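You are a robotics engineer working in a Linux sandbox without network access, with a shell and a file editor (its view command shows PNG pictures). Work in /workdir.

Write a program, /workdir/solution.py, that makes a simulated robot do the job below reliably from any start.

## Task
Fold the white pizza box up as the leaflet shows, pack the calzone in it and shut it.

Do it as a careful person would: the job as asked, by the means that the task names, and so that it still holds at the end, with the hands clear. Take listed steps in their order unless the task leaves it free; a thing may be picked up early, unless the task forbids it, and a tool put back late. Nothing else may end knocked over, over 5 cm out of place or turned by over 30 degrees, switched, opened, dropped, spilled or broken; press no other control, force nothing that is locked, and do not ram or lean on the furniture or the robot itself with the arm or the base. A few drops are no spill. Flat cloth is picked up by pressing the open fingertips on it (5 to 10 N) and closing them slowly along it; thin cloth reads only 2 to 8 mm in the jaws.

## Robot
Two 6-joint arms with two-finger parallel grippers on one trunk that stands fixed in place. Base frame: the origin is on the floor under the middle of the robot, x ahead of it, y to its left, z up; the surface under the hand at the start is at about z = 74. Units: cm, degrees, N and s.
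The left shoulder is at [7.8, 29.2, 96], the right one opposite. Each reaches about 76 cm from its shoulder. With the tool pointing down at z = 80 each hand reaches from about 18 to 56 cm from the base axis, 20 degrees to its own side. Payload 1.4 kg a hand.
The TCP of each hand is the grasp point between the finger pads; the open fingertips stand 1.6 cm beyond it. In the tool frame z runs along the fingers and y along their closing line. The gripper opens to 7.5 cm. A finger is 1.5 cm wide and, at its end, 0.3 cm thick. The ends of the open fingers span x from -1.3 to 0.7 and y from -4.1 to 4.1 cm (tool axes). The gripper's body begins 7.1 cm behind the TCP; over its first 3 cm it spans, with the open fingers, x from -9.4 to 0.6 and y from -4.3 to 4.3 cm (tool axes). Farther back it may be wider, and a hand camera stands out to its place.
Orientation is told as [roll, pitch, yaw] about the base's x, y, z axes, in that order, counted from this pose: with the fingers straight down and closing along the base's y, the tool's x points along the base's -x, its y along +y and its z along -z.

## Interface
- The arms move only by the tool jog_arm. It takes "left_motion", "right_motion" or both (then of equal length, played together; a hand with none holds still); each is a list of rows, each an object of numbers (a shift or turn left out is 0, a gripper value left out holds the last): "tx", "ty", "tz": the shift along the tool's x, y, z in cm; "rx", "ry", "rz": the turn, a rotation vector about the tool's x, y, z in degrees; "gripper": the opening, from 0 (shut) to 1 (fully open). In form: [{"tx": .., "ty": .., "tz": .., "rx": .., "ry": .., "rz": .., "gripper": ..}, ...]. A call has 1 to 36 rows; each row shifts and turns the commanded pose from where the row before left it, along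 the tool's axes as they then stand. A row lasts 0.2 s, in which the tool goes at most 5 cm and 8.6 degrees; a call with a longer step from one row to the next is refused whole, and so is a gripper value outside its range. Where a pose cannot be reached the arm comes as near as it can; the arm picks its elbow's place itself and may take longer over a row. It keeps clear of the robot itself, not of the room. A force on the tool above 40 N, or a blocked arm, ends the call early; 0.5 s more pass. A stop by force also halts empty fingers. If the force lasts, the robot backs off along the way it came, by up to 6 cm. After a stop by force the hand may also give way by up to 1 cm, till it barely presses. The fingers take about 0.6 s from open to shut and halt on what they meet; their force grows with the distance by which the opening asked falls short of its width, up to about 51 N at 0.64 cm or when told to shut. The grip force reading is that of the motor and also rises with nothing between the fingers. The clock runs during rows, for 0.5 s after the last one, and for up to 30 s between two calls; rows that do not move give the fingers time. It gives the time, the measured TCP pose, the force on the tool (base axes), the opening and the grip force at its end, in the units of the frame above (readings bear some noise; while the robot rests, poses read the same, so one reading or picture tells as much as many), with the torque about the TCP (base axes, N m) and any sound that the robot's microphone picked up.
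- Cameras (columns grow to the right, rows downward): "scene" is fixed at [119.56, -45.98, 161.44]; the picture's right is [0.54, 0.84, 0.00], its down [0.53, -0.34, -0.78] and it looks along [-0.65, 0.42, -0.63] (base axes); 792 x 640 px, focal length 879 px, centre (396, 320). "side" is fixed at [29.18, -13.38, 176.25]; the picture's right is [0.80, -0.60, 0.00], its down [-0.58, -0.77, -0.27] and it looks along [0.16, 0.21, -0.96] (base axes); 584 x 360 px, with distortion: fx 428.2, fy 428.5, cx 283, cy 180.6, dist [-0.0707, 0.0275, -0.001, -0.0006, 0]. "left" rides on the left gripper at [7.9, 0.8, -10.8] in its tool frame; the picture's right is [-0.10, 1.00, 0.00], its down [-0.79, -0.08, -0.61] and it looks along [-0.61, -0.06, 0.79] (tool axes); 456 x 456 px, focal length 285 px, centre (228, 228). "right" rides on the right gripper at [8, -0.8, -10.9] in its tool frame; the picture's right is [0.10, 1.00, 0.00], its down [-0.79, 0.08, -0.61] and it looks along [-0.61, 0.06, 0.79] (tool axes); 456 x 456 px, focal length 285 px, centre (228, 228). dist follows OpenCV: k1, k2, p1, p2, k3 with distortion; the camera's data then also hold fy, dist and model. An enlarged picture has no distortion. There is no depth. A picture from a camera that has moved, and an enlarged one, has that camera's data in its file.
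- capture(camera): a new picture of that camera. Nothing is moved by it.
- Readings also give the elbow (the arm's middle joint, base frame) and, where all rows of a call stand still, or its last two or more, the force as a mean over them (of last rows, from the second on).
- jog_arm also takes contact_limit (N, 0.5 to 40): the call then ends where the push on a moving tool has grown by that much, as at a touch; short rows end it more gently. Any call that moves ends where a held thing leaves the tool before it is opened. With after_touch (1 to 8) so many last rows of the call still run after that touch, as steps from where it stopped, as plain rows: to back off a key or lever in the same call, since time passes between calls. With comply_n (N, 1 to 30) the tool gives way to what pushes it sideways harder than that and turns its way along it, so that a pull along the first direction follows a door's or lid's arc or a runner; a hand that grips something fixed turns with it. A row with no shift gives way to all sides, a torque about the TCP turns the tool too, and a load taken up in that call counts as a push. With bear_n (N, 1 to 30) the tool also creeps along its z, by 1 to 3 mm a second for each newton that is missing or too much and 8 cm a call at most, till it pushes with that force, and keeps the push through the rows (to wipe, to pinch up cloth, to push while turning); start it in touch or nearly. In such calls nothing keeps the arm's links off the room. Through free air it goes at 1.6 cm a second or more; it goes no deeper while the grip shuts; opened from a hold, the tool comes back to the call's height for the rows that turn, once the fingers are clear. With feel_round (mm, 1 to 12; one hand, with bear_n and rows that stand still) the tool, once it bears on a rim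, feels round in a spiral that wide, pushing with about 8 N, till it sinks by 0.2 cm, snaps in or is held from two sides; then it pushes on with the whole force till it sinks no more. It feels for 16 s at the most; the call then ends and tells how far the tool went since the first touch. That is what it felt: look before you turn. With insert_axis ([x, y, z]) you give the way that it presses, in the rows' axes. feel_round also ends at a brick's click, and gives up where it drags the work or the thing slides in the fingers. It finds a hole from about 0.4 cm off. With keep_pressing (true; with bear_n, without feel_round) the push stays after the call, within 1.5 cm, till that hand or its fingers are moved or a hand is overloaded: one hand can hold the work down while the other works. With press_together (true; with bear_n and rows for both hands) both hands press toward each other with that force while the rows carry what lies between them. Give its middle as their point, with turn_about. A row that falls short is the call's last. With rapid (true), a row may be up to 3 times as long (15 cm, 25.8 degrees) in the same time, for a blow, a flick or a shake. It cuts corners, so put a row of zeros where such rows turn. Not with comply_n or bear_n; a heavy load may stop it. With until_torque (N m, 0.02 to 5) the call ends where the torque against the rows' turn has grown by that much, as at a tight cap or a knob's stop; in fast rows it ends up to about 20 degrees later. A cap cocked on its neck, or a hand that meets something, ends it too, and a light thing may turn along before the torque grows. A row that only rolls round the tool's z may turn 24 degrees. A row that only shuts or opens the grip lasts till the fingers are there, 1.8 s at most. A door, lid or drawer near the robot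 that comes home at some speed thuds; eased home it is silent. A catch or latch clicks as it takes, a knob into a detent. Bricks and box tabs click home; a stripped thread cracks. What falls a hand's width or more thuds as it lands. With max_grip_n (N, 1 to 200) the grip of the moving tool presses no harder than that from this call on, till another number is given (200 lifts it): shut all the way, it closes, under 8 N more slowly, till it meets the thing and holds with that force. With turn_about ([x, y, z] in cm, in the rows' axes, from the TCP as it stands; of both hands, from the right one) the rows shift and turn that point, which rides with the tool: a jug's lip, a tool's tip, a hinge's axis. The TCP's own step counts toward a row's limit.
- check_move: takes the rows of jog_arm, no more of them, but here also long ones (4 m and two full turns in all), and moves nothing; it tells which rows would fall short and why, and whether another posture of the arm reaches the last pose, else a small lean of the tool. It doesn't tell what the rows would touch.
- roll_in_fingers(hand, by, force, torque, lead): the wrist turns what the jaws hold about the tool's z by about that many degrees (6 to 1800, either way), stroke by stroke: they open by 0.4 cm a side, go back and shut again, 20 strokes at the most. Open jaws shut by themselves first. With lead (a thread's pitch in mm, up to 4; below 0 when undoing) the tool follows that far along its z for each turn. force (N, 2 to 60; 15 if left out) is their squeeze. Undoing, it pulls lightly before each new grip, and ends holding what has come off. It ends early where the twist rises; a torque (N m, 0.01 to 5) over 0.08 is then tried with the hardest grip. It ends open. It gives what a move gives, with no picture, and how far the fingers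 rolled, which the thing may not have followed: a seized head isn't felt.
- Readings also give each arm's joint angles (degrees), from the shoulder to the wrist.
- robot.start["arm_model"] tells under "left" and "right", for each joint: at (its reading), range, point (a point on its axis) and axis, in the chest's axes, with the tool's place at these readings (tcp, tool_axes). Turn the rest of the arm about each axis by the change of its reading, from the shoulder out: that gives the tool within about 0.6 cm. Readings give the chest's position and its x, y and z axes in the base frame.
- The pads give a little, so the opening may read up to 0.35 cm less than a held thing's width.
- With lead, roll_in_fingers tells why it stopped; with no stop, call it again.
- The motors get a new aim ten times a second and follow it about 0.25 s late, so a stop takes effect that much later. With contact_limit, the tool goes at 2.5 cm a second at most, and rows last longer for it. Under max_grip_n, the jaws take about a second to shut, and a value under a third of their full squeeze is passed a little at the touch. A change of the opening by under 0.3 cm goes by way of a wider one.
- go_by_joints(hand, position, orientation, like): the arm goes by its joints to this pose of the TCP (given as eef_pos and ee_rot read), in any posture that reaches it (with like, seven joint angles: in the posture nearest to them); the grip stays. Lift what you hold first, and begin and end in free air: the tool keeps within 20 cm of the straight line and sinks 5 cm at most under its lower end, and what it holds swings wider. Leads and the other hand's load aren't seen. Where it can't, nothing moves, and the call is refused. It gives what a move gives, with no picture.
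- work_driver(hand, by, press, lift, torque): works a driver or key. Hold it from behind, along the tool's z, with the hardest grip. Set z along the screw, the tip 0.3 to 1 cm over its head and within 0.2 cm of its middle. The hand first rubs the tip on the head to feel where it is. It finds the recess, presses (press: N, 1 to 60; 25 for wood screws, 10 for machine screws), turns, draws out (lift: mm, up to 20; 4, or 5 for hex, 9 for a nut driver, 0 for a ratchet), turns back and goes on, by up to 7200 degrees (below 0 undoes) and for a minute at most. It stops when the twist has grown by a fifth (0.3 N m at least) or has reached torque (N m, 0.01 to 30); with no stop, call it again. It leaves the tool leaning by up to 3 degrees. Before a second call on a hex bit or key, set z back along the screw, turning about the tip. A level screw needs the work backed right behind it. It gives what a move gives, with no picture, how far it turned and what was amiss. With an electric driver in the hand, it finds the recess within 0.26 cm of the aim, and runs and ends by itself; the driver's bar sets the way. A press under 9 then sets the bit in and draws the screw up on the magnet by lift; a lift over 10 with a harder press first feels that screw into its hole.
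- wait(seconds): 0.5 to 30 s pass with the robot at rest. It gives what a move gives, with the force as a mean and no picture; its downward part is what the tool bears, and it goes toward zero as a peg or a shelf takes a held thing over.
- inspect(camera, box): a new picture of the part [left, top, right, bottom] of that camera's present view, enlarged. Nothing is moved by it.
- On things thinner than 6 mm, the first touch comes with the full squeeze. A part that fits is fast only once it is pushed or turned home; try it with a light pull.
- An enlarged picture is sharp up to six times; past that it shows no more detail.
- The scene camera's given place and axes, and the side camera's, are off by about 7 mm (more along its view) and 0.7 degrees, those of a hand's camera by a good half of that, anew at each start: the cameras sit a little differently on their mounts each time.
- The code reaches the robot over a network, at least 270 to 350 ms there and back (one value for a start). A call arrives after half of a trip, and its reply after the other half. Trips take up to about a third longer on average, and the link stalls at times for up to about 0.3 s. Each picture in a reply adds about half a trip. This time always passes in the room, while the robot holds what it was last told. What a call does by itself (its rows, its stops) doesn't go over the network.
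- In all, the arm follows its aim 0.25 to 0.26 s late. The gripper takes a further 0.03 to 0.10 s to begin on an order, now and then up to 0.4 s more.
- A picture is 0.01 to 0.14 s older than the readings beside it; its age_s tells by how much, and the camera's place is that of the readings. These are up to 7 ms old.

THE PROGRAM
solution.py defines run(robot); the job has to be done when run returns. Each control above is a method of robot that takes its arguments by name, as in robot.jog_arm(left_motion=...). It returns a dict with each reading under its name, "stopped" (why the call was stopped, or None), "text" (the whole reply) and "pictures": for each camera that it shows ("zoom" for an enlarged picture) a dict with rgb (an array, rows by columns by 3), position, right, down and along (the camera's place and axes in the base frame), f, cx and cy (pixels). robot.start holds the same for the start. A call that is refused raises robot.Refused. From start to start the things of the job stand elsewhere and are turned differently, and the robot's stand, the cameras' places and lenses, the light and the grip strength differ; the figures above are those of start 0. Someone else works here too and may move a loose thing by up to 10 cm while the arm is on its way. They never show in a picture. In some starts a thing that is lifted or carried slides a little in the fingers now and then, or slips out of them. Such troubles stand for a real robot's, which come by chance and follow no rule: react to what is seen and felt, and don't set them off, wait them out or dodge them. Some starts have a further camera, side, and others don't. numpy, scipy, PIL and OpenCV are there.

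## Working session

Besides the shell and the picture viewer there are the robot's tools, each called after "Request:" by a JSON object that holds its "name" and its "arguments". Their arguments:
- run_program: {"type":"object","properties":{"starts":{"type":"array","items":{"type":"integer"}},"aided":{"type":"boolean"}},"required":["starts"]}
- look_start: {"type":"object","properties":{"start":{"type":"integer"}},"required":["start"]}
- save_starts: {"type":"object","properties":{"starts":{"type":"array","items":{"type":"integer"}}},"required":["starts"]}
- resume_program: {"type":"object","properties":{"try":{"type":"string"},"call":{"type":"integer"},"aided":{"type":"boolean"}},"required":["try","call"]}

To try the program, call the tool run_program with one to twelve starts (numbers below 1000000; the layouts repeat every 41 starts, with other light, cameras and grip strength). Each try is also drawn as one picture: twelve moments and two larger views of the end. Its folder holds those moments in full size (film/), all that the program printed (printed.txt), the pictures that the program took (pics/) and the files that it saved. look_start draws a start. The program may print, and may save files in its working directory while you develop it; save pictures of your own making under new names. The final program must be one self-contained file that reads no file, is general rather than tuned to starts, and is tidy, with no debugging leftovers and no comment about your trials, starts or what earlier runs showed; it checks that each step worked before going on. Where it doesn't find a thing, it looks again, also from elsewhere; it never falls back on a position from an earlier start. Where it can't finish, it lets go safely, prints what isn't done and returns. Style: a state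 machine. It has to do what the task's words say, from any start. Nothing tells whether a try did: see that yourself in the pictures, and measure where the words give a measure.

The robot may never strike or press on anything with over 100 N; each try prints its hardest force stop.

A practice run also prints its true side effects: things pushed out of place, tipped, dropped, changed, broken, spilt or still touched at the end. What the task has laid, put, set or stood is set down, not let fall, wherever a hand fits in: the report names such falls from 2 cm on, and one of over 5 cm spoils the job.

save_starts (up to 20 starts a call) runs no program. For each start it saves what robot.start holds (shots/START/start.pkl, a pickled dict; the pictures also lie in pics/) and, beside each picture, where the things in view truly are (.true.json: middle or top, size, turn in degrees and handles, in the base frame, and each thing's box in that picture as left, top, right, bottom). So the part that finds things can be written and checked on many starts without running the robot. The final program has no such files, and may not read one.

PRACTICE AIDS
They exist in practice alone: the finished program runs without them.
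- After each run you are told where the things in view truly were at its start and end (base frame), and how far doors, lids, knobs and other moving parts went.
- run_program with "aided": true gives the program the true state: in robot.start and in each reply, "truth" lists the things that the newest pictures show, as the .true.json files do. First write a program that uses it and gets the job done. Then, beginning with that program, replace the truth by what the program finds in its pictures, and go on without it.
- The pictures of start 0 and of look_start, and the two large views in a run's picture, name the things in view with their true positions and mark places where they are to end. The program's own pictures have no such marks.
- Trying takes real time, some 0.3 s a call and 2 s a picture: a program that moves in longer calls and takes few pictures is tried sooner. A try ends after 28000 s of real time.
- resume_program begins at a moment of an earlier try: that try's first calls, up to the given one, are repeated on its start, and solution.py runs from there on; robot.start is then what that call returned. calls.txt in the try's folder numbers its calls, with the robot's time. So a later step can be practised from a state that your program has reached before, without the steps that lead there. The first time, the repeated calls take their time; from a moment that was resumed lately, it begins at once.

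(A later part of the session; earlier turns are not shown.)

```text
start 223: the program ran to its end; ended at 1636 s after 847 calls; force stops 0; side effects: none; picture: runs/093_start223/film.png
truly, at the start (base frame, cm): white pizza box middle [48.8, 18.2, 74.1], turned -30.0 degrees; calzone middle [48.1, -22.5, 76.7], turned 129.0 degrees; white pizza box inside top [48.8, 18.4, 74.3], turned -30.0 degrees; white pizza box left side middle [39.0, 24.0, 74.1], turned to 0.0 degrees (shut 90.0, open 0.0); white pizza box left front ear middle [33.1, 13.8, 74.1], turned to -0.0 degrees (shut 90.0, open 0.0); white pizza box left back ear middle [45.0, 34.1, 74.1], turned to 0.0 degrees (shut 90.0, open 0.0); white pizza box front wall middle [42.8, 8.0, 74.1], turned to -0.0 degrees (shut 90.0, open 0.0); white pizza box inner wall middle [39.8, 2.9, 74.1], turned to -0.0 degrees (shut 90.0, open 0.0); white pizza box wall top middle [41.3, 5.4, 74.1], turned to -0.0 degrees (shut 90.0, open 0.0); white pizza box back wall middle [54.7, 28.4, 74.1], turned to -0.0 degrees (shut 90.0, open 0.0); serving board middle [48.1, -22.5, 74.6], turned 39.0 degrees; white pizza box left lid wing middle [51.8, 43.7, 74.1], turned to 0.0 degrees (shut 90.0, open 0.0); white pizza box right side middle [58.5, 12.5, 74.1], turned to 0.0 degrees (shut 90.0, open 0.0); white pizza box right front ear middle [52.6, 2.4, 74.1], turned to -0.0 degrees (shut 90.0, open 0.0); white pizza box lid middle [60.5, 38.2, 74.1], turned to 0.0 degrees (shut 90.0, open 0.0); white pizza box right back ear middle [64.5, 22.7, 74.1], turned to 0.0 degrees (shut 90.0, open 0.0)
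truly, at the end (base frame, cm): white pizza box middle [42.1, 3.2, 74.1], turned 7.0 degrees; calzone middle [42.4, 2.5, 75.8], turned 144.0 degrees; white pizza box inside top [42.1, 3.4, 74.3], turned 7.0 degrees; white pizza box wall top middle [43.1, -5.6, 79.5], turned to 81.1 degrees (shut 90.0, open 0.0); white pizza box lid middle [42.0, 3.9, 79.1], turned to 94.2 degrees (shut 90.0, open 0.0); white pizza box inner wall middle [43.1, -5.2, 76.9], turned to 98.0 degrees (shut 90.0, open 0.0); white pizza box front wall middle [43.2, -5.9, 76.8], turned to 89.5 degrees (shut 90.0, open 0.0); white pizza box lid flap middle [43.0, -4.7, 76.6], turned to 85.7 degrees (shut 90.0, open 0.0); white pizza box left front ear middle [37.4, -6.2, 76.8], turned to 89.6 degrees (shut 90.0, open 0.0); white pizza box left lid wing middle [34.2, 2.7, 77.1], turned to 99.0 degrees (shut 90.0, open 0.0); white pizza box left side middle [33.5, 2.2, 76.8], turned to 89.6 degrees (shut 90.0, open 0.0); white pizza box right front ear middle [48.8, -4.9, 76.8], turned to 89.6 degrees (shut 90.0, open 0.0); white pizza box right lid wing middle [50.1, 4.6, 77.0], turned to 93.3 degrees (shut 90.0, open 0.0); white pizza box right side middle [50.7, 4.3, 76.8], turned to 89.6 degrees (shut 90.0, open 0.0); white pizza box left back ear middle [35.3, 11.3, 76.8], turned to 90.1 degrees (shut 90.0, open 0.0); white pizza box back wall middle [41.0, 12.4, 76.8], turned to 88.0 degrees (shut 90.0, open 0.0)
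truly, parts that move: white pizza box left side turns from 90 (shut) to 0 (open) degrees: 0 at the start, 0 to 150.6 on the way, 89.6 at the end; white pizza box left front ear turns from 90 (shut) to 0 (open) degrees: -0 at the start, -44.1 to 150.9 on the way, 89.6 at the end; white pizza box left back ear turns from 90 (shut) to 0 (open) degrees: 0 at the start, -44 to 152.1 on the way, 90.1 at the end; white pizza box front wall turns from 90 (shut) to 0 (open) degrees: -0 at the start, -0.4 to 90.6 on the way, 89.5 at the end; white pizza box inner wall turns from 90 (shut) to 0 (open) degrees: -0 at the start, -0 to 126.7 on the way, 98 at the end; white pizza box wall top turns from 90 (shut) to 0 (open) degrees: -0 at the start, -0 to 82.5 on the way, 81.1 at the end; white pizza box back wall turns from 90 (shut) to 0 (open) degrees: -0 at the start, -0.8 to 90.5 on the way, 88 at the end; white pizza box left lid wing turns from 90 (shut) to 0 (open) degrees: 0 at the start, 0 to 165.5 on the way, 99 at the end

start 225: the program ran to its end; ended at 1741 s after 932 calls; force stops 0; side effects: none; picture: runs/093_start225/film.png
truly, at the start (base frame, cm): white pizza box middle [29.6, 26.7, 74.1], turned 56.0 degrees; calzone middle [60.6, 8.0, 76.7], turned 164.0 degrees; white pizza box inside top [29.4, 26.8, 74.3], turned 56.0 degrees; white pizza box back wall middle [19.8, 33.4, 74.1], turned to -0.0 degrees (shut 90.0, open 0.0); white pizza box right back ear middle [26.2, 42.7, 74.1], turned to 0.0 degrees (shut 90.0, open 0.0); white pizza box right side middle [35.9, 36.1, 74.1], turned to 0.0 degrees (shut 90.0, open 0.0); white pizza box lid middle [10.4, 39.7, 74.1], turned to 0.0 degrees (shut 90.0, open 0.0);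 white pizza box left back ear middle [13.5, 24.0, 74.1], turned to 0.0 degrees (shut 90.0, open 0.0); white pizza box right lid wing middle [15.9, 48.4, 74.1], turned to 0.0 degrees (shut 90.0, open 0.0); white pizza box left side middle [23.2, 17.4, 74.1], turned to 0.0 degrees (shut 90.0, open 0.0); white pizza box front wall middle [39.3, 20.1, 74.1], turned to -0.0 degrees (shut 90.0, open 0.0); white pizza box right front ear middle [45.6, 29.5, 74.1], turned to -0.0 degrees (shut 90.0, open 0.0); white pizza box lid flap middle [1.4, 45.8, 74.1], turned to 0.0 degrees (shut 90.0, open 0.0); white pizza box wall top middle [41.8, 18.4, 74.1], turned to -0.0 degrees (shut 90.0, open 0.0); pizza box leaflet middle [46.9, 55.4, 87.3], turned -28.0 degrees; white pizza box left front ear middle [32.9, 10.8, 74.1], turned to -0.0 degrees (shut 90.0, open 0.0)
truly, at the end (base frame, cm): white pizza box middle [40.5, -2.5, 74.1], turned 16.0 degrees; calzone middle [40.2, -2.9, 75.8], turned 99.0 degrees; white pizza box inside top [40.5, -2.3, 74.3], turned 16.0 degrees; white pizza box lid middle [40.3, -1.8, 79.2], turned to 94.1 degrees (shut 90.0, open 0.0); white pizza box left lid wing middle [32.7, -4.3, 77.1], turned to 94.7 degrees (shut 90.0, open 0.0); white pizza box wall top middle [43.0, -11.0, 79.5], turned to 80.1 degrees (shut 90.0, open 0.0); white pizza box left side middle [32.2, -4.9, 76.8], turned to 89.6 degrees (shut 90.0, open 0.0); white pizza box back wall middle [37.9, 6.4, 76.8], turned to 87.8 degrees (shut 90.0, open 0.0); white pizza box left back ear middle [32.5, 4.4, 76.8], turned to 90.2 degrees (shut 90.0, open 0.0); white pizza box lid flap middle [42.7, -10.2, 76.7], turned to 85.7 degrees (shut 90.0, open 0.0); white pizza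 box inner wall middle [42.9, -10.6, 77.0], turned to 99.0 degrees (shut 90.0, open 0.0); white pizza box right lid wing middle [48.1, 0.2, 77.1], turned to 93.8 degrees (shut 90.0, open 0.0); white pizza box front wall middle [43.1, -11.3, 76.8], turned to 89.6 degrees (shut 90.0, open 0.0); white pizza box left front ear middle [37.5, -12.6, 76.8], turned to 89.6 degrees (shut 90.0, open 0.0); white pizza box right side middle [48.8, -0.1, 76.8], turned to 91.1 degrees (shut 90.0, open 0.0); white pizza box right back ear middle [43.5, 7.6, 76.7], turned to 89.9 degrees (shut 90.0, open 0.0)
truly, parts that move: white pizza box back wall turns from 90 (shut) to 0 (open) degrees: -0 at the start, -1.2 to 90.5 on the way, 87.8 at the end; white pizza box right back ear turns from 90 (shut) to 0 (open) degrees: 0 at the start, -76.1 to 162.2 on the way, 89.9 at the end; white pizza box right side turns from 90 (shut) to 0 (open) degrees: 0 at the start, 0 to 160.2 on the way, 91.1 at the end; white pizza box lid turns from 90 (shut) to 0 (open) degrees: 0 at the start, -2.9 to 94.1 on the way, 94.1 at the end; white pizza box left back ear turns from 90 (shut) to 0 (open) degrees: 0 at the start, -27.9 to 154.9 on the way, 90.2 at the end; white pizza box right lid wing turns from 90 (shut) to 0 (open) degrees: 0 at the start, 0 to 159.8 on the way, 93.8 at the end; white pizza box left side turns from 90 (shut) to 0 (open) degrees: 0 at the start, 0 to 146.8 on the way, 89.6 at the end; white pizza box front wall turns from 90 (shut) to 0 (open) degrees: -0 at the start, -2.1 to 90.7 on the way, 89.6 at the end

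start 226: the program ran to its end; ended at 1257 s after 728 calls; force stops 1, the hardest at 40 N; side effects: none; picture: runs/093_start226/film.png
truly, at the start (base frame, cm): white pizza box middle [44.7, 6.4, 74.1], turned 65.0 degrees; calzone middle [66.9, -17.8, 76.7], turned 153.0 degrees; white pizza box inside top [44.6, 6.5, 74.3], turned 65.0 degrees; white pizza box right back ear middle [38.8, 21.6, 74.1], turned to 0.0 degrees (shut 90.0, open 0.0); white pizza box back wall middle [34.0, 11.4, 74.1], turned to -0.0 degrees (shut 90.0, open 0.0); white pizza box right lid wing middle [27.7, 25.6, 74.1], turned to 0.0 degrees (shut 90.0, open 0.0); white pizza box lid middle [23.7, 16.1, 74.1], turned to -0.0 degrees (shut 90.0, open 0.0); white pizza box right side middle [49.4, 16.7, 74.1], turned to -0.0 degrees (shut 90.0, open 0.0); white pizza box left back ear middle [29.3, 1.1, 74.1], turned to 0.0 degrees (shut 90.0, open 0.0); white pizza box left lid wing middle [19.1, 6.9, 74.1], turned to 0.0 degrees (shut 90.0, open 0.0); white pizza box lid flap middle [13.9, 20.6, 74.1], turned to 0.0 degrees (shut 90.0, open 0.0); white pizza box left side middle [40.0, -3.8, 74.1], turned to 0.0 degrees (shut 90.0, open 0.0); white pizza box right front ear middle [60.1, 11.8, 74.1], turned to -0.0 degrees (shut 90.0, open 0.0); white pizza box front wall middle [55.5, 1.5, 74.1], turned to -0.0 degrees (shut 90.0, open 0.0); white pizza box wall top middle [58.2, 0.3, 74.1], turned to -0.0 degrees (shut 90.0, open 0.0); white pizza box left front ear middle [50.7, -8.7, 74.1], turned to -0.0 degrees (shut 90.0, open 0.0)
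truly, at the end (base frame, cm): white pizza box middle [45.4, 0.0, 74.2], turned 71.0 degrees; calzone middle [67.0, -17.9, 76.7], turned 154.0 degrees; white pizza box inside top [45.2, 0.1, 74.3], turned 71.0 degrees; white pizza box left back ear middle [35.1, -2.9, 77.1], turned to 91.3 degrees (shut 90.0, open 0.0); white pizza box right side middle [48.3, 8.4, 76.9], turned to 84.0 degrees (shut 90.0, open 0.0); white pizza box left side middle [42.4, -8.5, 76.8], turned to 82.9 degrees (shut 90.0, open 0.0); white pizza box right back ear middle [39.1, 8.5, 77.1], turned to 91.6 degrees (shut 90.0, open 0.0); white pizza box back wall middle [34.2, 3.9, 74.2], turned to 0.2 degrees (shut 90.0, open 0.0); white pizza box right front ear middle [59.4, 6.6, 76.7], turned to -40.6 degrees (shut 90.0, open 0.0); white pizza box front wall middle [56.6, -3.9, 74.4], turned to 2.8 degrees (shut 90.0, open 0.0); white pizza box wall top middle [59.4, -4.8, 74.6], turned to 2.3 degrees (shut 90.0, open 0.0); white pizza box lid middle [23.5, 7.6, 74.1], turned to 0.0 degrees (shut 90.0, open 0.0); white pizza box left lid wing middle [19.8, -2.0, 74.2], turned to 0.2 degrees (shut 90.0, open 0.0); white pizza box inner wall middle [61.8, -5.7, 76.0], turned to 26.2 degrees (shut 90.0, open 0.0); white pizza box left front ear middle [52.3, -13.8, 76.7], turned to -38.5 degrees (shut 90.0, open 0.0); white pizza box right lid wing middle [26.6, 17.4, 74.2], turned to 0.6 degrees (shut 90.0, open 0.0)
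truly, parts that move: white pizza box right back ear turns from 90 (shut) to 0 (open) degrees: 0 at the start, -73.7 to 153.2 on the way, 91.6 at the end; white pizza box back wall turns from 90 (shut) to 0 (open) degrees: -0 at the start, -11.7 to 0.9 on the way, 0.2 at the end; white pizza box right lid wing turns from 90 (shut) to 0 (open) degrees: 0 at the start, 0 to 0.7 on the way, 0.6 at the end; white pizza box lid turns from 90 (shut) to 0 (open) degrees: -0 at the start, -1.1 to 9.1 on the way, 0 at the end; white pizza box right side turns from 90 (shut) to 0 (open) degrees: -0 at the start, -0 to 159.5 on the way, 84 at the end; white pizza box left back ear turns from 90 (shut) to 0 (open) degrees: 0 at the start, -70 to 152.5 on the way, 91.3 at the end; white pizza box left lid wing turns from 90 (shut) to 0 (open) degrees: 0 at the start, 0 to 0.4 on the way, 0.2 at the end; white pizza box lid flap turns from 90 (shut) to 0 (open) degrees: 0 at the start, 0 to 0.2 on the way, 0.2 at the end

start 229: the program ran to its end; ended at 1594 s after 811 calls; force stops 0; side effects: none; picture: runs/093_start229/film.png
truly, at the start (base frame, cm): white pizza box middle [38.6, 12.9, 74.1], turned 17.0 degrees; calzone middle [67.9, -21.3, 76.7], turned 134.0 degrees; white pizza box inside top [38.6, 13.1, 74.3], turned 17.0 degrees; white pizza box left side middle [27.8, 9.6, 74.1], turned to 0.0 degrees (shut 90.0, open 0.0); white pizza box left back ear middle [24.4, 20.8, 74.1], turned to 0.0 degrees (shut 90.0, open 0.0); white pizza box back wall middle [35.2, 24.2, 74.1], turned to -0.0 degrees (shut 90.0, open 0.0); white pizza box left front ear middle [31.3, -1.7, 74.1], turned to -0.0 degrees (shut 90.0, open 0.0); white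 pizza box left lid wing middle [21.9, 32.3, 74.1], turned to 0.0 degrees (shut 90.0, open 0.0); white pizza box front wall middle [42.1, 1.6, 74.1], turned to -0.0 degrees (shut 90.0, open 0.0); white pizza box lid middle [31.9, 35.0, 74.1], turned to 0.0 degrees (shut 90.0, open 0.0); white pizza box right side middle [49.5, 16.2, 74.1], turned to 0.0 degrees (shut 90.0, open 0.0); white pizza box right back ear middle [46.0, 27.4, 74.1], turned to 0.0 degrees (shut 90.0, open 0.0); white pizza box wall top middle [43.0, -1.3, 74.1], turned to -0.0 degrees (shut 90.0, open 0.0); white pizza box inner wall middle [43.8, -4.1, 74.1], turned to -0.0 degrees (shut 90.0, open 0.0); white pizza box right front ear middle [52.9, 5.0, 74.1], turned to -0.0 degrees (shut 90.0, open 0.0); white pizza box right lid wing middle [41.6, 38.3, 74.1], turned to 0.0 degrees (shut 90.0, open 0.0)
truly, at the end (base frame, cm): white pizza box middle [42.9, -12.5, 74.1], turned 8.0 degrees; calzone middle [42.7, -12.3, 75.8], turned -86.0 degrees; white pizza box inside top [42.9, -12.3, 74.3], turned 8.0 degrees; white pizza box left front ear middle [38.4, -22.1, 76.8], turned to 89.6 degrees (shut 90.0, open 0.0); white pizza box wall top middle [44.1, -21.3, 79.5], turned to 87.1 degrees (shut 90.0, open 0.0); white pizza box front wall middle [44.2, -21.6, 76.8], turned to 89.5 degrees (shut 90.0, open 0.0); white pizza box inner wall middle [44.1, -20.9, 76.9], turned to 92.1 degrees (shut 90.0, open 0.0); white pizza box lid flap middle [44.0, -20.5, 76.6], turned to 85.4 degrees (shut 90.0, open 0.0); white pizza box left side middle [34.3, -13.7, 76.8], turned to 89.7 degrees (shut 90.0, open 0.0); white pizza box left lid wing middle [34.9, -13.2, 77.0], turned to 93.9 degrees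 (shut 90.0, open 0.0); white pizza box lid middle [42.8, -11.8, 79.1], turned to 94.4 degrees (shut 90.0, open 0.0); white pizza box right front ear middle [49.8, -20.5, 76.8], turned to 89.6 degrees (shut 90.0, open 0.0); pizza box leaflet middle [65.8, 34.7, 87.3], turned -40.0 degrees
truly, parts that move: white pizza box left side turns from 90 (shut) to 0 (open) degrees: 0 at the start, 0 to 153.5 on the way, 89.7 at the end; white pizza box left back ear turns from 90 (shut) to 0 (open) degrees: 0 at the start, -54.6 to 157.7 on the way, 89.5 at the end; white pizza box back wall turns from 90 (shut) to 0 (open) degrees: -0 at the start, -0.7 to 90.6 on the way, 87.8 at the end; white pizza box left front ear turns from 90 (shut) to 0 (open) degrees: -0 at the start, -49.3 to 155.2 on the way, 89.6 at the end; white pizza box left lid wing turns from 90 (shut) to 0 (open) degrees: 0 at the start, 0 to 165.7 on the way, 93.9 at the end; white pizza box front wall turns from 90 (shut) to 0 (open) degrees: -0 at the start, -0.5 to 90.6 on the way, 89.5 at the end; white pizza box lid turns from 90 (shut) to 0 (open) degrees: 0 at the start, -3.6 to 94.4 on the way, 94.4 at the end; white pizza box right side turns from 90 (shut) to 0 (open) degrees: 0 at the start, 0 to 148.5 on the way, 89.7 at the end

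start 230: the program ran to its end; ended at 1059 s after 598 calls; force stops 0; side effects: none; picture: runs/093_start230/film.png
truly, at the start (base frame, cm): white pizza box middle [36.4, 17.2, 74.1], turned 37.0 degrees; calzone middle [62.0, -4.8, 76.7], turned 174.0 degrees; white pizza box inside top [36.3, 17.3, 74.3], turned 37.0 degrees; white pizza box back wall middle [29.2, 26.6, 74.1], turned to -0.0 degrees (shut 90.0, open 0.0); white pizza box left back ear middle [20.3, 19.7, 74.1], turned to 0.0 degrees (shut 90.0, open 0.0); white pizza box right back ear middle [38.3, 33.4, 74.1], turned to 0.0 degrees (shut 90.0, open 0.0); white pizza box left side middle [27.4, 10.3, 74.1], turned to 0.0 degrees (shut 90.0, open 0.0); white pizza box right side middle [45.4, 24.0, 74.1], turned to 0.0 degrees (shut 90.0, open 0.0); white pizza box lid middle [22.4, 35.6, 74.1], turned to 0.0 degrees (shut 90.0, open 0.0); white pizza box left lid wing middle [14.0, 29.7, 74.1], turned to 0.0 degrees (shut 90.0, open 0.0); white pizza box front wall middle [43.5, 7.8, 74.1], turned to -0.0 degrees (shut 90.0, open 0.0); white pizza box right lid wing middle [30.3, 42.1, 74.1], turned to 0.0 degrees (shut 90.0, open 0.0); white pizza box left front ear middle [34.5, 1.0, 74.1], turned to -0.0 degrees (shut 90.0, open 0.0); white pizza box wall top middle [45.3, 5.4, 74.1], turned to -0.0 degrees (shut 90.0, open 0.0); white pizza box right front ear middle [52.5, 14.7, 74.1], turned to -0.0 degrees (shut 90.0, open 0.0); white pizza box inner wall middle [47.1, 3.1, 74.1], turned to -0.0 degrees (shut 90.0, open 0.0)
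truly, at the end (base frame, cm): white pizza box middle [38.2, 0.6, 74.1], turned -24.0 degrees; calzone middle [62.0, -4.8, 76.7], turned 174.0 degrees; white pizza box inside top [38.3, 0.8, 74.3], turned -24.0 degrees; white pizza box inner wall middle [33.6, -10.0, 81.2], turned to 65.5 degrees (shut 90.0, open 0.0); white pizza box left back ear middle [36.4, 10.9, 76.8], turned to 92.0 degrees (shut 90.0, open 0.0); white pizza box right back ear middle [47.0, 6.3, 76.9], turned to 92.4 degrees (shut 90.0, open 0.0); white pizza box left side middle [30.2, 4.1, 76.8], turned to 89.2 degrees (shut 90.0, open 0.0); white pizza box left front ear middle [29.4, -5.2, 76.8], turned to 88.9 degrees (shut 90.0, open 0.0); white pizza box right side middle [46.2, -2.9, 76.8], turned to 88.1 degrees (shut 90.0, open 0.0); white pizza box wall top middle [33.1, -11.0, 78.6], turned to 1.5 degrees (shut 90.0, open 0.0); white pizza box back wall middle [42.9, 11.5, 74.2], turned to 0.0 degrees (shut 90.0, open 0.0); white pizza box front wall middle [33.9, -9.3, 76.2], turned to 51.8 degrees (shut 90.0, open 0.0); white pizza box right front ear middle [40.0, -9.7, 76.9], turned to 92.2 degrees (shut 90.0, open 0.0); white pizza box lid middle [47.4, 21.8, 74.2], turned to -0.0 degrees (shut 90.0, open 0.0); white pizza box left lid wing middle [38.2, 26.3, 74.2], turned to 0.3 degrees (shut 90.0, open 0.0); white pizza box right lid wing middle [57.0, 18.0, 74.2], turned to 0.4 degrees (shut 90.0, open 0.0)
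truly, parts that move: white pizza box back wall turns from 90 (shut) to 0 (open) degrees: -0 at the start, -0.1 to 0.5 on the way, 0 at the end; white pizza box left back ear turns from 90 (shut) to 0 (open) degrees: 0 at the start, -42.8 to 154.1 on the way, 92 at the end; white pizza box right back ear turns from 90 (shut) to 0 (open) degrees: 0 at the start, -35.1 to 155.7 on the way, 92.4 at the end; white pizza box left side turns from 90 (shut) to 0 (open) degrees: 0 at the start, 0 to 150.3 on the way, 89.2 at the end; white pizza box right side turns from 90 (shut) to 0 (open) degrees: 0 at the start, 0 to 148.5 on the way, 88.1 at the end; white pizza box lid turns from 90 (shut) to 0 (open) degrees: 0 at the start, -0.2 to 0.1 on the way, -0 at the end; white pizza box left lid wing turns from 90 (shut) to 0 (open) degrees: 0 at the start, 0 to 0.4 on the way, 0.3 at the end; white pizza box front wall turns from 90 (shut) to 0 (open) degrees: -0 at the start, -0.2 to 90.6 on the way, 51.8 at the end

start 231: the program ran to its end; ended at 2501 s after 1389 calls; force stops 3, the hardest at 46 N; side effects: none; picture: runs/093_start231/film.png
truly, at the start (base frame, cm): white pizza box middle [30.8, 15.5, 74.1], turned 39.0 degrees; calzone middle [57.1, -13.2, 76.7], turned -12.0 degrees; white pizza box inside top [30.7, 15.7, 74.3], turned 39.0 degrees; white pizza box right back ear middle [32.2, 31.8, 74.1], turned to 0.0 degrees (shut 90.0, open 0.0); white pizza box back wall middle [23.4, 24.7, 74.1], turned to -0.0 degrees (shut 90.0, open 0.0); white pizza box right side middle [39.6, 22.6, 74.1], turned to 0.0 degrees (shut 90.0, open 0.0); white pizza box right lid wing middle [24.1, 40.3, 74.1], turned to 0.0 degrees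 (shut 90.0, open 0.0); white pizza box lid middle [16.3, 33.6, 74.1], turned to 0.0 degrees (shut 90.0, open 0.0); white pizza box left back ear middle [14.6, 17.6, 74.1], turned to 0.0 degrees (shut 90.0, open 0.0); pizza box leaflet middle [53.8, 36.1, 87.3], turned -50.0 degrees; white pizza box left side middle [22.0, 8.4, 74.1], turned to 0.0 degrees (shut 90.0, open 0.0); white pizza box left lid wing middle [8.1, 27.4, 74.1], turned to 0.0 degrees (shut 90.0, open 0.0); white pizza box right front ear middle [47.0, 13.4, 74.1], turned to -0.0 degrees (shut 90.0, open 0.0); white pizza box front wall middle [38.2, 6.3, 74.1], turned to -0.0 degrees (shut 90.0, open 0.0); white pizza box wall top middle [40.1, 4.0, 74.1], turned to -0.0 degrees (shut 90.0, open 0.0); white pizza box lid flap middle [9.5, 42.0, 74.1], turned to 0.0 degrees (shut 90.0, open 0.0)
truly, at the end (base frame, cm): white pizza box middle [32.4, -7.7, 74.1], turned 6.0 degrees; calzone middle [31.9, -7.7, 75.8], turned 99.0 degrees; white pizza box inside top [32.4, -7.6, 74.3], turned 6.0 degrees; white pizza box wall top middle [33.3, -16.5, 79.5], turned to 88.0 degrees (shut 90.0, open 0.0); white pizza box front wall middle [33.4, -16.9, 76.8], turned to 89.5 degrees (shut 90.0, open 0.0); white pizza box inner wall middle [33.3, -16.2, 76.9], turned to 91.2 degrees (shut 90.0, open 0.0); white pizza box left front ear middle [27.6, -17.1, 76.8], turned to 89.6 degrees (shut 90.0, open 0.0); white pizza box right front ear middle [39.0, -15.9, 76.8], turned to 89.6 degrees (shut 90.0, open 0.0); white pizza box lid flap middle [31.5, 1.1, 96.3], turned to 62.2 degrees (shut 90.0, open 0.0); white pizza box left side middle [23.8, -8.6, 76.8], turned to 89.1 degrees (shut 90.0, open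 0.0); white pizza box right side middle [41.0, -6.8, 76.8], turned to 90.3 degrees (shut 90.0, open 0.0); white pizza box lid middle [31.2, 3.9, 86.9], turned to 45.2 degrees (shut 90.0, open 0.0); white pizza box left lid wing middle [23.6, 1.0, 87.0], turned to 100.7 degrees (shut 90.0, open 0.0); white pizza box right lid wing middle [39.5, 2.7, 87.0], turned to 91.6 degrees (shut 90.0, open 0.0); white pizza box left back ear middle [25.8, 0.5, 76.8], turned to 88.6 degrees (shut 90.0, open 0.0); white pizza box right back ear middle [37.2, 1.6, 76.8], turned to 90.8 degrees (shut 90.0, open 0.0)
truly, parts that move: white pizza box right back ear turns from 90 (shut) to 0 (open) degrees: 0 at the start, -74.8 to 152.1 on the way, 90.8 at the end; white pizza box back wall turns from 90 (shut) to 0 (open) degrees: -0 at the start, -11.5 to 90.5 on the way, 50.3 at the end; white pizza box right side turns from 90 (shut) to 0 (open) degrees: 0 at the start, 0 to 159.8 on the way, 90.3 at the end; white pizza box right lid wing turns from 90 (shut) to 0 (open) degrees: 0 at the start, 0 to 160.5 on the way, 91.6 at the end; white pizza box lid turns from 90 (shut) to 0 (open) degrees: 0 at the start, -2.5 to 78.6 on the way, 45.2 at the end; white pizza box left back ear turns from 90 (shut) to 0 (open) degrees: 0 at the start, -31.6 to 159.9 on the way, 88.6 at the end; white pizza box left side turns from 90 (shut) to 0 (open) degrees: 0 at the start, 0 to 147.7 on the way, 89.1 at the end; white pizza box left lid wing turns from 90 (shut) to 0 (open) degrees: 0 at the start, 0 to 167.9 on the way, 100.7 at the end

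start 232: the program ran to its end; ended at 2170 s after 1086 calls; force stops 0; side effects: none; picture: runs/093_start232/film.png
truly, at the start (base frame, cm): white pizza box middle [30.1, 21.0, 74.1], turned 81.0 degrees; calzone middle [53.0, -9.0, 76.7], turned 26.0 degrees; white pizza box inside top [29.9, 21.0, 74.3], turned 81.0 degrees; white pizza box right side middle [31.9, 32.1, 74.1], turned to -0.0 degrees (shut 90.0, open 0.0); white pizza box back wall middle [18.4, 22.9, 74.1], turned to -0.0 degrees (shut 90.0, open 0.0); white pizza box right back ear middle [20.3, 34.0, 74.1], turned to 0.0 degrees (shut 90.0, open 0.0); white pizza box front wall middle [41.8, 19.0, 74.1], turned to -0.0 degrees (shut 90.0, open 0.0); white pizza box right front ear middle [43.5, 30.2, 74.1], turned to -0.0 degrees (shut 90.0, open 0.0); white pizza box left side middle [28.2, 9.8, 74.1], turned to 0.0 degrees (shut 90.0, open 0.0); white pizza box wall top middle [44.7, 18.5, 74.1], turned to -0.0 degrees (shut 90.0, open 0.0); white pizza box inner wall middle [47.6, 18.1, 74.1], turned to -0.0 degrees (shut 90.0, open 0.0); white pizza box left back ear middle [16.7, 11.7, 74.1], turned to 0.0 degrees (shut 90.0, open 0.0); white pizza box left front ear middle [39.8, 7.9, 74.1], turned to -0.0 degrees (shut 90.0, open 0.0); white pizza box lid middle [7.3, 24.7, 74.1], turned to 0.0 degrees (shut 90.0, open 0.0); white pizza box right lid wing middle [8.6, 34.9, 74.1], turned to 0.0 degrees (shut 90.0, open 0.0); pizza box leaflet middle [58.2, 34.9, 87.3], turned -40.0 degrees
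truly, at the end (base frame, cm): white pizza box middle [36.3, 2.4, 74.2], turned 16.0 degrees; calzone middle [53.0, -9.0, 76.7], turned 26.0 degrees; white pizza box inside top [36.3, 2.6, 74.3], turned 16.0 degrees; white pizza box left lid wing middle [22.4, 22.9, 76.2], turned to 99.2 degrees (shut 90.0, open 0.0); white pizza box lid middle [30.1, 24.7, 74.1], turned to 0.1 degrees (shut 90.0, open 0.0); white pizza box left back ear middle [28.4, 9.5, 76.8], turned to 86.8 degrees (shut 90.0, open 0.0); white pizza box back wall middle [33.1, 13.8, 74.2], turned to -0.1 degrees (shut 90.0, open 0.0); white pizza box lid flap middle [27.4, 34.3, 75.9], turned to 53.7 degrees (shut 90.0, open 0.0); white pizza box right back ear middle [39.5, 12.4, 76.8], turned to 91.1 degrees (shut 90.0, open 0.0); white pizza box right lid wing middle [39.8, 27.8, 74.9], turned to 19.9 degrees (shut 90.0, open 0.0); white pizza box left side middle [28.0, 0.1, 76.8], turned to 90.0 degrees (shut 90.0, open 0.0); white pizza box right side middle [44.6, 4.7, 76.8], turned to 90.1 degrees (shut 90.0, open 0.0); white pizza box wall top middle [38.7, -6.1, 79.5], turned to 75.9 degrees (shut 90.0, open 0.0); white pizza box inner wall middle [38.6, -5.8, 77.0], turned to 103.1 degrees (shut 90.0, open 0.0); white pizza box left front ear middle [33.2, -7.6, 76.8], turned to 89.6 degrees (shut 90.0, open 0.0); white pizza box front wall middle [38.8, -6.4, 76.8], turned to 89.7 degrees (shut 90.0, open 0.0)
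truly, parts that move: white pizza box right side turns from 90 (shut) to 0 (open) degrees: -0 at the start, -0 to 154.9 on the way, 90.1 at the end; white pizza box back wall turns from 90 (shut) to 0 (open) degrees: -0 at the start, -6.8 to 0.6 on the way, -0.1 at the end; white pizza box right back ear turns from 90 (shut) to 0 (open) degrees: 0 at the start, -59.1 to 155 on the way, 91.1 at the end; white pizza box front wall turns from 90 (shut) to 0 (open) degrees: -0 at the start, -0.2 to 90.6 on the way, 89.7 at the end; white pizza box right front ear turns from 90 (shut) to 0 (open) degrees: -0 at the start, -59.1 to 151 on the way, 89.6 at the end; white pizza box left side turns from 90 (shut) to 0 (open) degrees: 0 at the start, 0 to 150.8 on the way, 90 at the end; white pizza box wall top turns from 90 (shut) to 0 (open) degrees: -0 at the start, -0.4 to 84.3 on the way, 75.9 at the end; white pizza box inner wall turns from 90 (shut) to 0 (open) degrees: -0 at the start, -0 to 138.9 on the way, 103.1 at the end

start 233: the program ran to its end; ended at 1979 s after 1078 calls; force stops 0; side effects: none; picture: runs/093_start233/film.png
truly, at the start (base frame, cm): white pizza box middle [35.9, 14.4, 74.1], turned 75.0 degrees; calzone middle [67.5, 8.9, 76.7], turned -39.0 degrees; white pizza box inside top [35.7, 14.4, 74.3], turned 75.0 degrees; white pizza box right back ear middle [27.4, 28.3, 74.1], turned to 0.0 degrees (shut 90.0, open 0.0); white pizza box left side middle [33.0, 3.4, 74.1], turned to 0.0 degrees (shut 90.0, open 0.0); white pizza box left back ear middle [21.6, 6.4, 74.1], turned to 0.0 degrees (shut 90.0, open 0.0); white pizza box back wall middle [24.5, 17.4, 74.1], turned to -0.0 degrees (shut 90.0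, open 0.0); white pizza box right side middle [38.8, 25.3, 74.1], turned to -0.0 degrees (shut 90.0, open 0.0); white pizza box right lid wing middle [15.8, 30.3, 74.1], turned to 0.0 degrees (shut 90.0, open 0.0); white pizza box lid middle [13.5, 20.3, 74.1], turned to -0.0 degrees (shut 90.0, open 0.0); white pizza box left front ear middle [44.4, 0.4, 74.1], turned to -0.0 degrees (shut 90.0, open 0.0); white pizza box left lid wing middle [10.6, 10.4, 74.1], turned to 0.0 degrees (shut 90.0, open 0.0); white pizza box right front ear middle [50.2, 22.3, 74.1], turned to -0.0 degrees (shut 90.0, open 0.0); pizza box leaflet middle [49.7, 48.4, 87.3], turned -33.0 degrees; white pizza box front wall middle [47.3, 11.3, 74.1], turned to -0.0 degrees (shut 90.0, open 0.0); white pizza box wall top middle [50.2, 10.6, 74.1], turned to -0.0 degrees (shut 90.0, open 0.0)
truly, at the end (base frame, cm): white pizza box middle [48.2, -6.0, 74.1], turned 14.0 degrees; calzone middle [49.1, -5.2, 75.8], turned -119.0 degrees; white pizza box inside top [48.2, -5.8, 74.3], turned 14.0 degrees; pizza box leaflet middle [49.7, 48.4, 87.3], turned -33.0 degrees; white pizza box left front ear middle [44.9, -16.0, 76.8], turned to 89.6 degrees (shut 90.0, open 0.0); white pizza box wall top middle [50.4, -14.6, 79.5], turned to 87.0 degrees (shut 90.0, open 0.0)
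truly, parts that move: white pizza box right back ear turns from 90 (shut) to 0 (open) degrees: 0 at the start, -75.5 to 163.7 on the way, 94.3 at the end; white pizza box left side turns from 90 (shut) to 0 (open) degrees: 0 at the start, 0 to 159 on the way, 89.6 at the end; white pizza box left back ear turns from 90 (shut) to 0 (open) degrees: 0 at the start, -72.1 to 157.6 on the way, 90.2 at the end; white pizza box back wall turns from 90 (shut) to 0 (open) degrees: -0 at the start, -0.7 to 90.6 on the way, 88 at the end; white pizza box right side turns from 90 (shut) to 0 (open) degrees: -0 at the start, -0 to 160 on the way, 91.2 at the end; white pizza box right lid wing turns from 90 (shut) to 0 (open) degrees: 0 at the start, 0 to 162.1 on the way, 95.2 at the end; white pizza box lid turns from 90 (shut) to 0 (open) degrees: -0 at the start, -2.7 to 94.1 on the way, 94.1 at the end; white pizza box left front ear turns from 90 (shut) to 0 (open) degrees: -0 at the start, -72.2 to 168 on the way, 89.6 at the end

start 234: the program ran to its end; ended at 865 s after 478 calls; force stops 6, the hardest at 49 N; side effects: takeout box left dust is still touched; takeout box right side is still touched; takeout box right back ear is still touched; picture: runs/093_start234/film.png
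truly, at the start (base frame, cm): white pizza box middle [34.4, 6.4, 74.1], turned 49.0 degrees; calzone middle [62.2, -11.1, 76.7], turned -137.0 degrees; white pizza box inside top [34.3, 6.5, 74.3], turned 49.0 degrees; white pizza box left front ear middle [36.0, -9.9, 74.1], turned to -0.0 degrees (shut 90.0, open 0.0); white pizza box back wall middle [25.4, 14.0, 74.1], turned to -0.0 degrees (shut 90.0, open 0.0); white pizza box right back ear middle [32.8, 22.6, 74.1], turned to 0.0 degrees (shut 90.0, open 0.0); white pizza box wall top middle [45.6, -3.3, 74.1], turned to -0.0 degrees (shut 90.0, open 0.0); white pizza box inner wall middle [47.9, -5.2, 74.1], turned to -0.0 degrees (shut 90.0, open 0.0); white pizza box left side middle [27.0, -2.2, 74.1], turned to 0.0 degrees (shut 90.0, open 0.0); white pizza box front wall middle [43.4, -1.3, 74.1], turned to -0.0 degrees (shut 90.0, open 0.0); white pizza box lid middle [16.8, 21.4, 74.1], turned to 0.0 degrees (shut 90.0, open 0.0); white pizza box right side middle [41.7, 15.0, 74.1], turned to 0.0 degrees (shut 90.0, open 0.0); white pizza box right lid wing middle [23.2, 29.4, 74.1], turned to 0.0 degrees (shut 90.0, open 0.0); white pizza box left back ear middle [18.1, 5.4, 74.1], turned to 0.0 degrees (shut 90.0, open 0.0); white pizza box left lid wing middle [9.9, 13.8, 74.1], turned to 0.0 degrees (shut 90.0, open 0.0); white pizza box lid flap middle [8.6, 28.4, 74.1], turned to 0.0 degrees (shut 90.0, open 0.0)
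truly, at the end (base frame, cm): white pizza box middle [32.3, -2.0, 74.2], turned 46.0 degrees; calzone middle [62.2, -11.1, 76.7], turned -137.0 degrees; white pizza box inside top [32.2, -1.9, 74.3], turned 46.0 degrees; white pizza box right back ear middle [29.1, 11.0, 76.7], turned to 29.9 degrees (shut 90.0, open 0.0); white pizza box back wall middle [23.8, 6.3, 74.2], turned to -0.1 degrees (shut 90.0, open 0.0); white pizza box left side middle [25.7, -8.7, 76.7], turned to 74.4 degrees (shut 90.0, open 0.0); white pizza box right side middle [38.2, 4.0, 76.8], turned to 93.7 degrees (shut 90.0, open 0.0); white pizza box right lid wing middle [22.7, 21.8, 74.2], turned to 0.6 degrees (shut 90.0, open 0.0); white pizza box left front ear middle [34.0, -12.8, 77.5], turned to 91.0 degrees (shut 90.0, open 0.0); white pizza box front wall middle [40.7, -10.3, 74.2], turned to 0.4 degrees (shut 90.0, open 0.0); white pizza box lid middle [15.8, 14.2, 74.2], turned to 0.0 degrees (shut 90.0, open 0.0); white pizza box wall top middle [42.9, -12.4, 74.2], turned to 3.2 degrees (shut 90.0, open 0.0); white pizza box left back ear middle [16.9, -1.1, 76.5], turned to -15.7 degrees (shut 90.0, open 0.0); white pizza box right front ear middle [47.4, -2.4, 76.9], turned to -38.6 degrees (shut 90.0, open 0.0); white pizza box inner wall middle [44.8, -14.3, 75.3], turned to 20.1 degrees (shut 90.0, open 0.0); white pizza box left lid wing middle [8.3, 7.1, 74.2], turned to 0.0 degrees (shut 90.0, open 0.0)
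truly, parts that move: white pizza box left front ear turns from 90 (shut) to 0 (open) degrees: -0 at the start, -37.2 to 153.1 on the way, 91 at the end; white pizza box back wall turns from 90 (shut) to 0 (open) degrees: -0 at the start, -11 to 0.4 on the way, -0.1 at the end; white pizza box right back ear turns from 90 (shut) to 0 (open) degrees: 0 at the start, -71.2 to 35.1 on the way, 29.9 at the end; white pizza box wall top turns from 90 (shut) to 0 (open) degrees: -0 at the start, -0 to 12.3 on the way, 3.2 at the end; white pizza box inner wall turns from 90 (shut) to 0 (open) degrees: -0 at the start, -0 to 48.4 on the way, 20.1 at the end; white pizza box left side turns from 90 (shut) to 0 (open) degrees: 0 at the start, 0 to 148.9 on the way, 74.4 at the end; white pizza box front wall turns from 90 (shut) to 0 (open) degrees: -0 at the start, -1 to 2.6 on the way, 0.4 at the end; white pizza box lid turns from 90 (shut) to 0 (open) degrees: 0 at the start, -0.5 to 8.6 on the way, 0 at the end
```

```bash
cd /workdir; for s in 213 214 220 223 225 226 229 230 231 232 233 234; do echo "== $s $(tail -1 runs/093_start$s/log.txt)"; grep -E "Trouble|Not done|Error|folded" runs/093_start$s/log.txt | cut -c1-140 | uniq -c; done
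```

```text
== 213 END t1167 cpu70 calls 689 pics 164
      1 Trouble while folding the ears in: a hand was stopped: stopped in row 1 (right hand): the force on the tool passed its limit at 40 N (the re
      1 Trouble while folding the ears in: a hand was stopped: stopped in row 3 (left hand): the force on the tool passed its limit at 51 N (the rea
      1 Trouble while folding the ears in: a hand was stopped: stopped in row 2 (left hand): the force on the tool passed its limit at 40 N (the rea
      1 Trouble while folding the ears in: a hand was stopped: stopped in row 1 (left hand): the force on the tool passed its limit at 42 N (the rea
      1 Trouble while folding the ears in: the left hand was stopped: stopped in row 6 (right hand): the force on the tool passed its limit at 40 N 
      1 Trouble while folding the ears in: a hand was stopped: stopped in row 3 (left hand): the force on the tool passed its limit at 49 N (the rea
== 214 END t1876 cpu99 calls 1048 pics 353
      1 Trouble while raising the side walls: a hand was stopped: stopped in row 1 (left hand): the force on the tool passed its limit at 40 N (the 
      1 Trouble while raising the side walls: the right hand was stopped: stopped in row 8 (right hand): the arm was blocked (hand on something outs
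== 220 END t1887 cpu114 calls 992 pics 414
      1 The box is folded, the calzone is in it and the lid is shut.
== 223 END t1635 cpu116 calls 847 pics 344
      1 The box is folded, the calzone is in it and the lid is shut.
== 225 END t1741 cpu122 calls 932 pics 389
      1 Trouble while raising the side walls: the left hand was stopped: out of reach
      2 Trouble while folding the wings of the lid: the left hand was stopped: out of reach
      1 Trouble while raising the back wall and the lid: the left hand was stopped: out of reach
      1 The box is folded, the calzone is in it and the lid is shut.
== 226 END t1254 cpu57 calls 728 pics 167
      1 Trouble while folding the ears in: a hand was stopped: stopped in row 1 (right hand): the force on the tool passed its limit at 40 N (the re
== 229 END t1591 cpu94 calls 811 pics 338
      1 The box is folded, the calzone is in it and the lid is shut.
== 230 END t1057 cpu63 calls 598 pics 250
== 231 END t2499 cpu134 calls 1389 pics 456
      1 Trouble while folding the ears in: a hand was stopped: stopped in row 3 (left hand): the force on the tool passed its limit at 46 N (the rea
      2 Trouble while folding the ears in: a hand was stopped: stopped in row 2 (left hand): the force on the tool passed its limit at 40 N (the rea
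      1 Trouble while raising the back wall and the lid: the box is not as it was
      1 Trouble while shutting the lid: the flap does not go in behind the front wall
      1 Trouble while shutting the lid: the box is not as it was
== 232 END t2168 cpu107 calls 1086 pics 358
== 233 END t1977 cpu107 calls 1078 pics 365
      2 Trouble while folding the wings of the lid: the left hand was stopped: out of reach
      1 The box is folded, the calzone is in it and the lid is shut.
== 234 END t865 cpu52 calls 478 pics 138
      1 Trouble while folding the ears in: a hand was stopped: stopped in row 3 (left hand): the force on the tool passed its limit at 49 N (the rea
      1 Trouble while folding the ears in: a hand was stopped: stopped in row 3 (left hand): the force on the tool passed its limit at 48 N (the rea
      1 Trouble while folding the ears in: a hand was stopped: stopped in row 2 (left hand): the force on the tool passed its limit at 45 N (the rea
      1 Trouble while folding the ears in: a hand was stopped: stopped in row 1 (left hand): the force on the tool passed its limit at 43 N (the rea
      1 Trouble while folding the ears in: a hand was stopped: stopped in row 1 (left hand): the force on the tool passed its limit at 41 N (the rea
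      1 Trouble while folding the ears in: a hand was stopped: stopped in row 2 (left hand): the force on the tool passed its limit at 43 N (the rea
```

```bash
cd /workdir; ls; wc -l src/*.py; cat fn.sh; ls runs | tail -20
```

```text
__pycache__
a1.py
a2.py
a3.py
batch.py
cm.pkl
cmap.py
cmap0.txt
cmap1.txt
cmap_hoist.npy
cmap_iw.npy
cmap_lbe.npy
cmap_lfP.npy
cmap_lfS.npy
cmap_lfe.npy
cmap_lsP.npy
cmap_lsS.npy
cmap_lwP.npy
cmap_lwS.npy
cmap_raise.npy
cmap_rbe.npy
cmap_rfe.npy
cmap_roll.npy
cmap_rsP.npy
cmap_rsS.npy
cmap_rwP.npy
cmap_rwS.npy
cmap_shut.npy
core.py
cshow.py
dev.py
e1.py
e2.py
ed.py
fit22.pkl
fn.sh
kin.py
lay.py
layouts.pkl
lg
lib.py
m1.txt
m2.txt
mk.py
mock.py
mockA.txt
mockB.txt
mz.py
o.py
o1.txt
o2.py
o2.txt
off.py
old
p1.py
p2.py
pics
replay.py
runs
s36.py
shots
snap
solution.py
src
start0
t1.py
t10.py
t11.py
t12.py
t13.py
t2.py
t3.py
t4.py
t5.py
t6.py
t7.py
t8.py
t9.py
tools.py
top.py
tr.sh
v
vis.py
whatif.py
why.py
    81 src/a_base.py
   161 src/b_arm.py
   134 src/c_box.py
   137 src/d_hands.py
   244 src/e_plan.py
   218 src/f_work.py
   311 src/g_folds.py
   232 src/h_see.py
   318 src/i_eyes.py
   248 src/j_work.py
   371 src/k_job.py
  2455 total
f () 
{ 
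    sed -e 's/; the commanded pose is now the measured one//' -e 's/ cpu[0-9]*//' $1 | tr '\n' ' ' | sed -e 's/ #/\n#/g' -e 's/  */ /g' | cut -c1-${2:-330}
}
g () { f $1 ${2:-420} | sed -e 's/ aim [0-9]v/ a/g' -e 's/ z([^)]*)//g' -e 's/ d([^)]*)//g' -e 's/ err([^)]*)\( [lr] c\)/\1/g' -e 's/look \([0-9]\)v/L\1/g' -e 's/ box(/ (/g' | grep -v '^#[0-9]* t[0-9]* [A-Z_]* *$'; }
089_start181
089_start182
089_start184
089_start185
089_start187
090_start165
091_start165
092_start165
093_start213
093_start214
093_start220
093_start223
093_start225
093_start226
093_start229
093_start230
093_start231
093_start232
093_start233
093_start234
```

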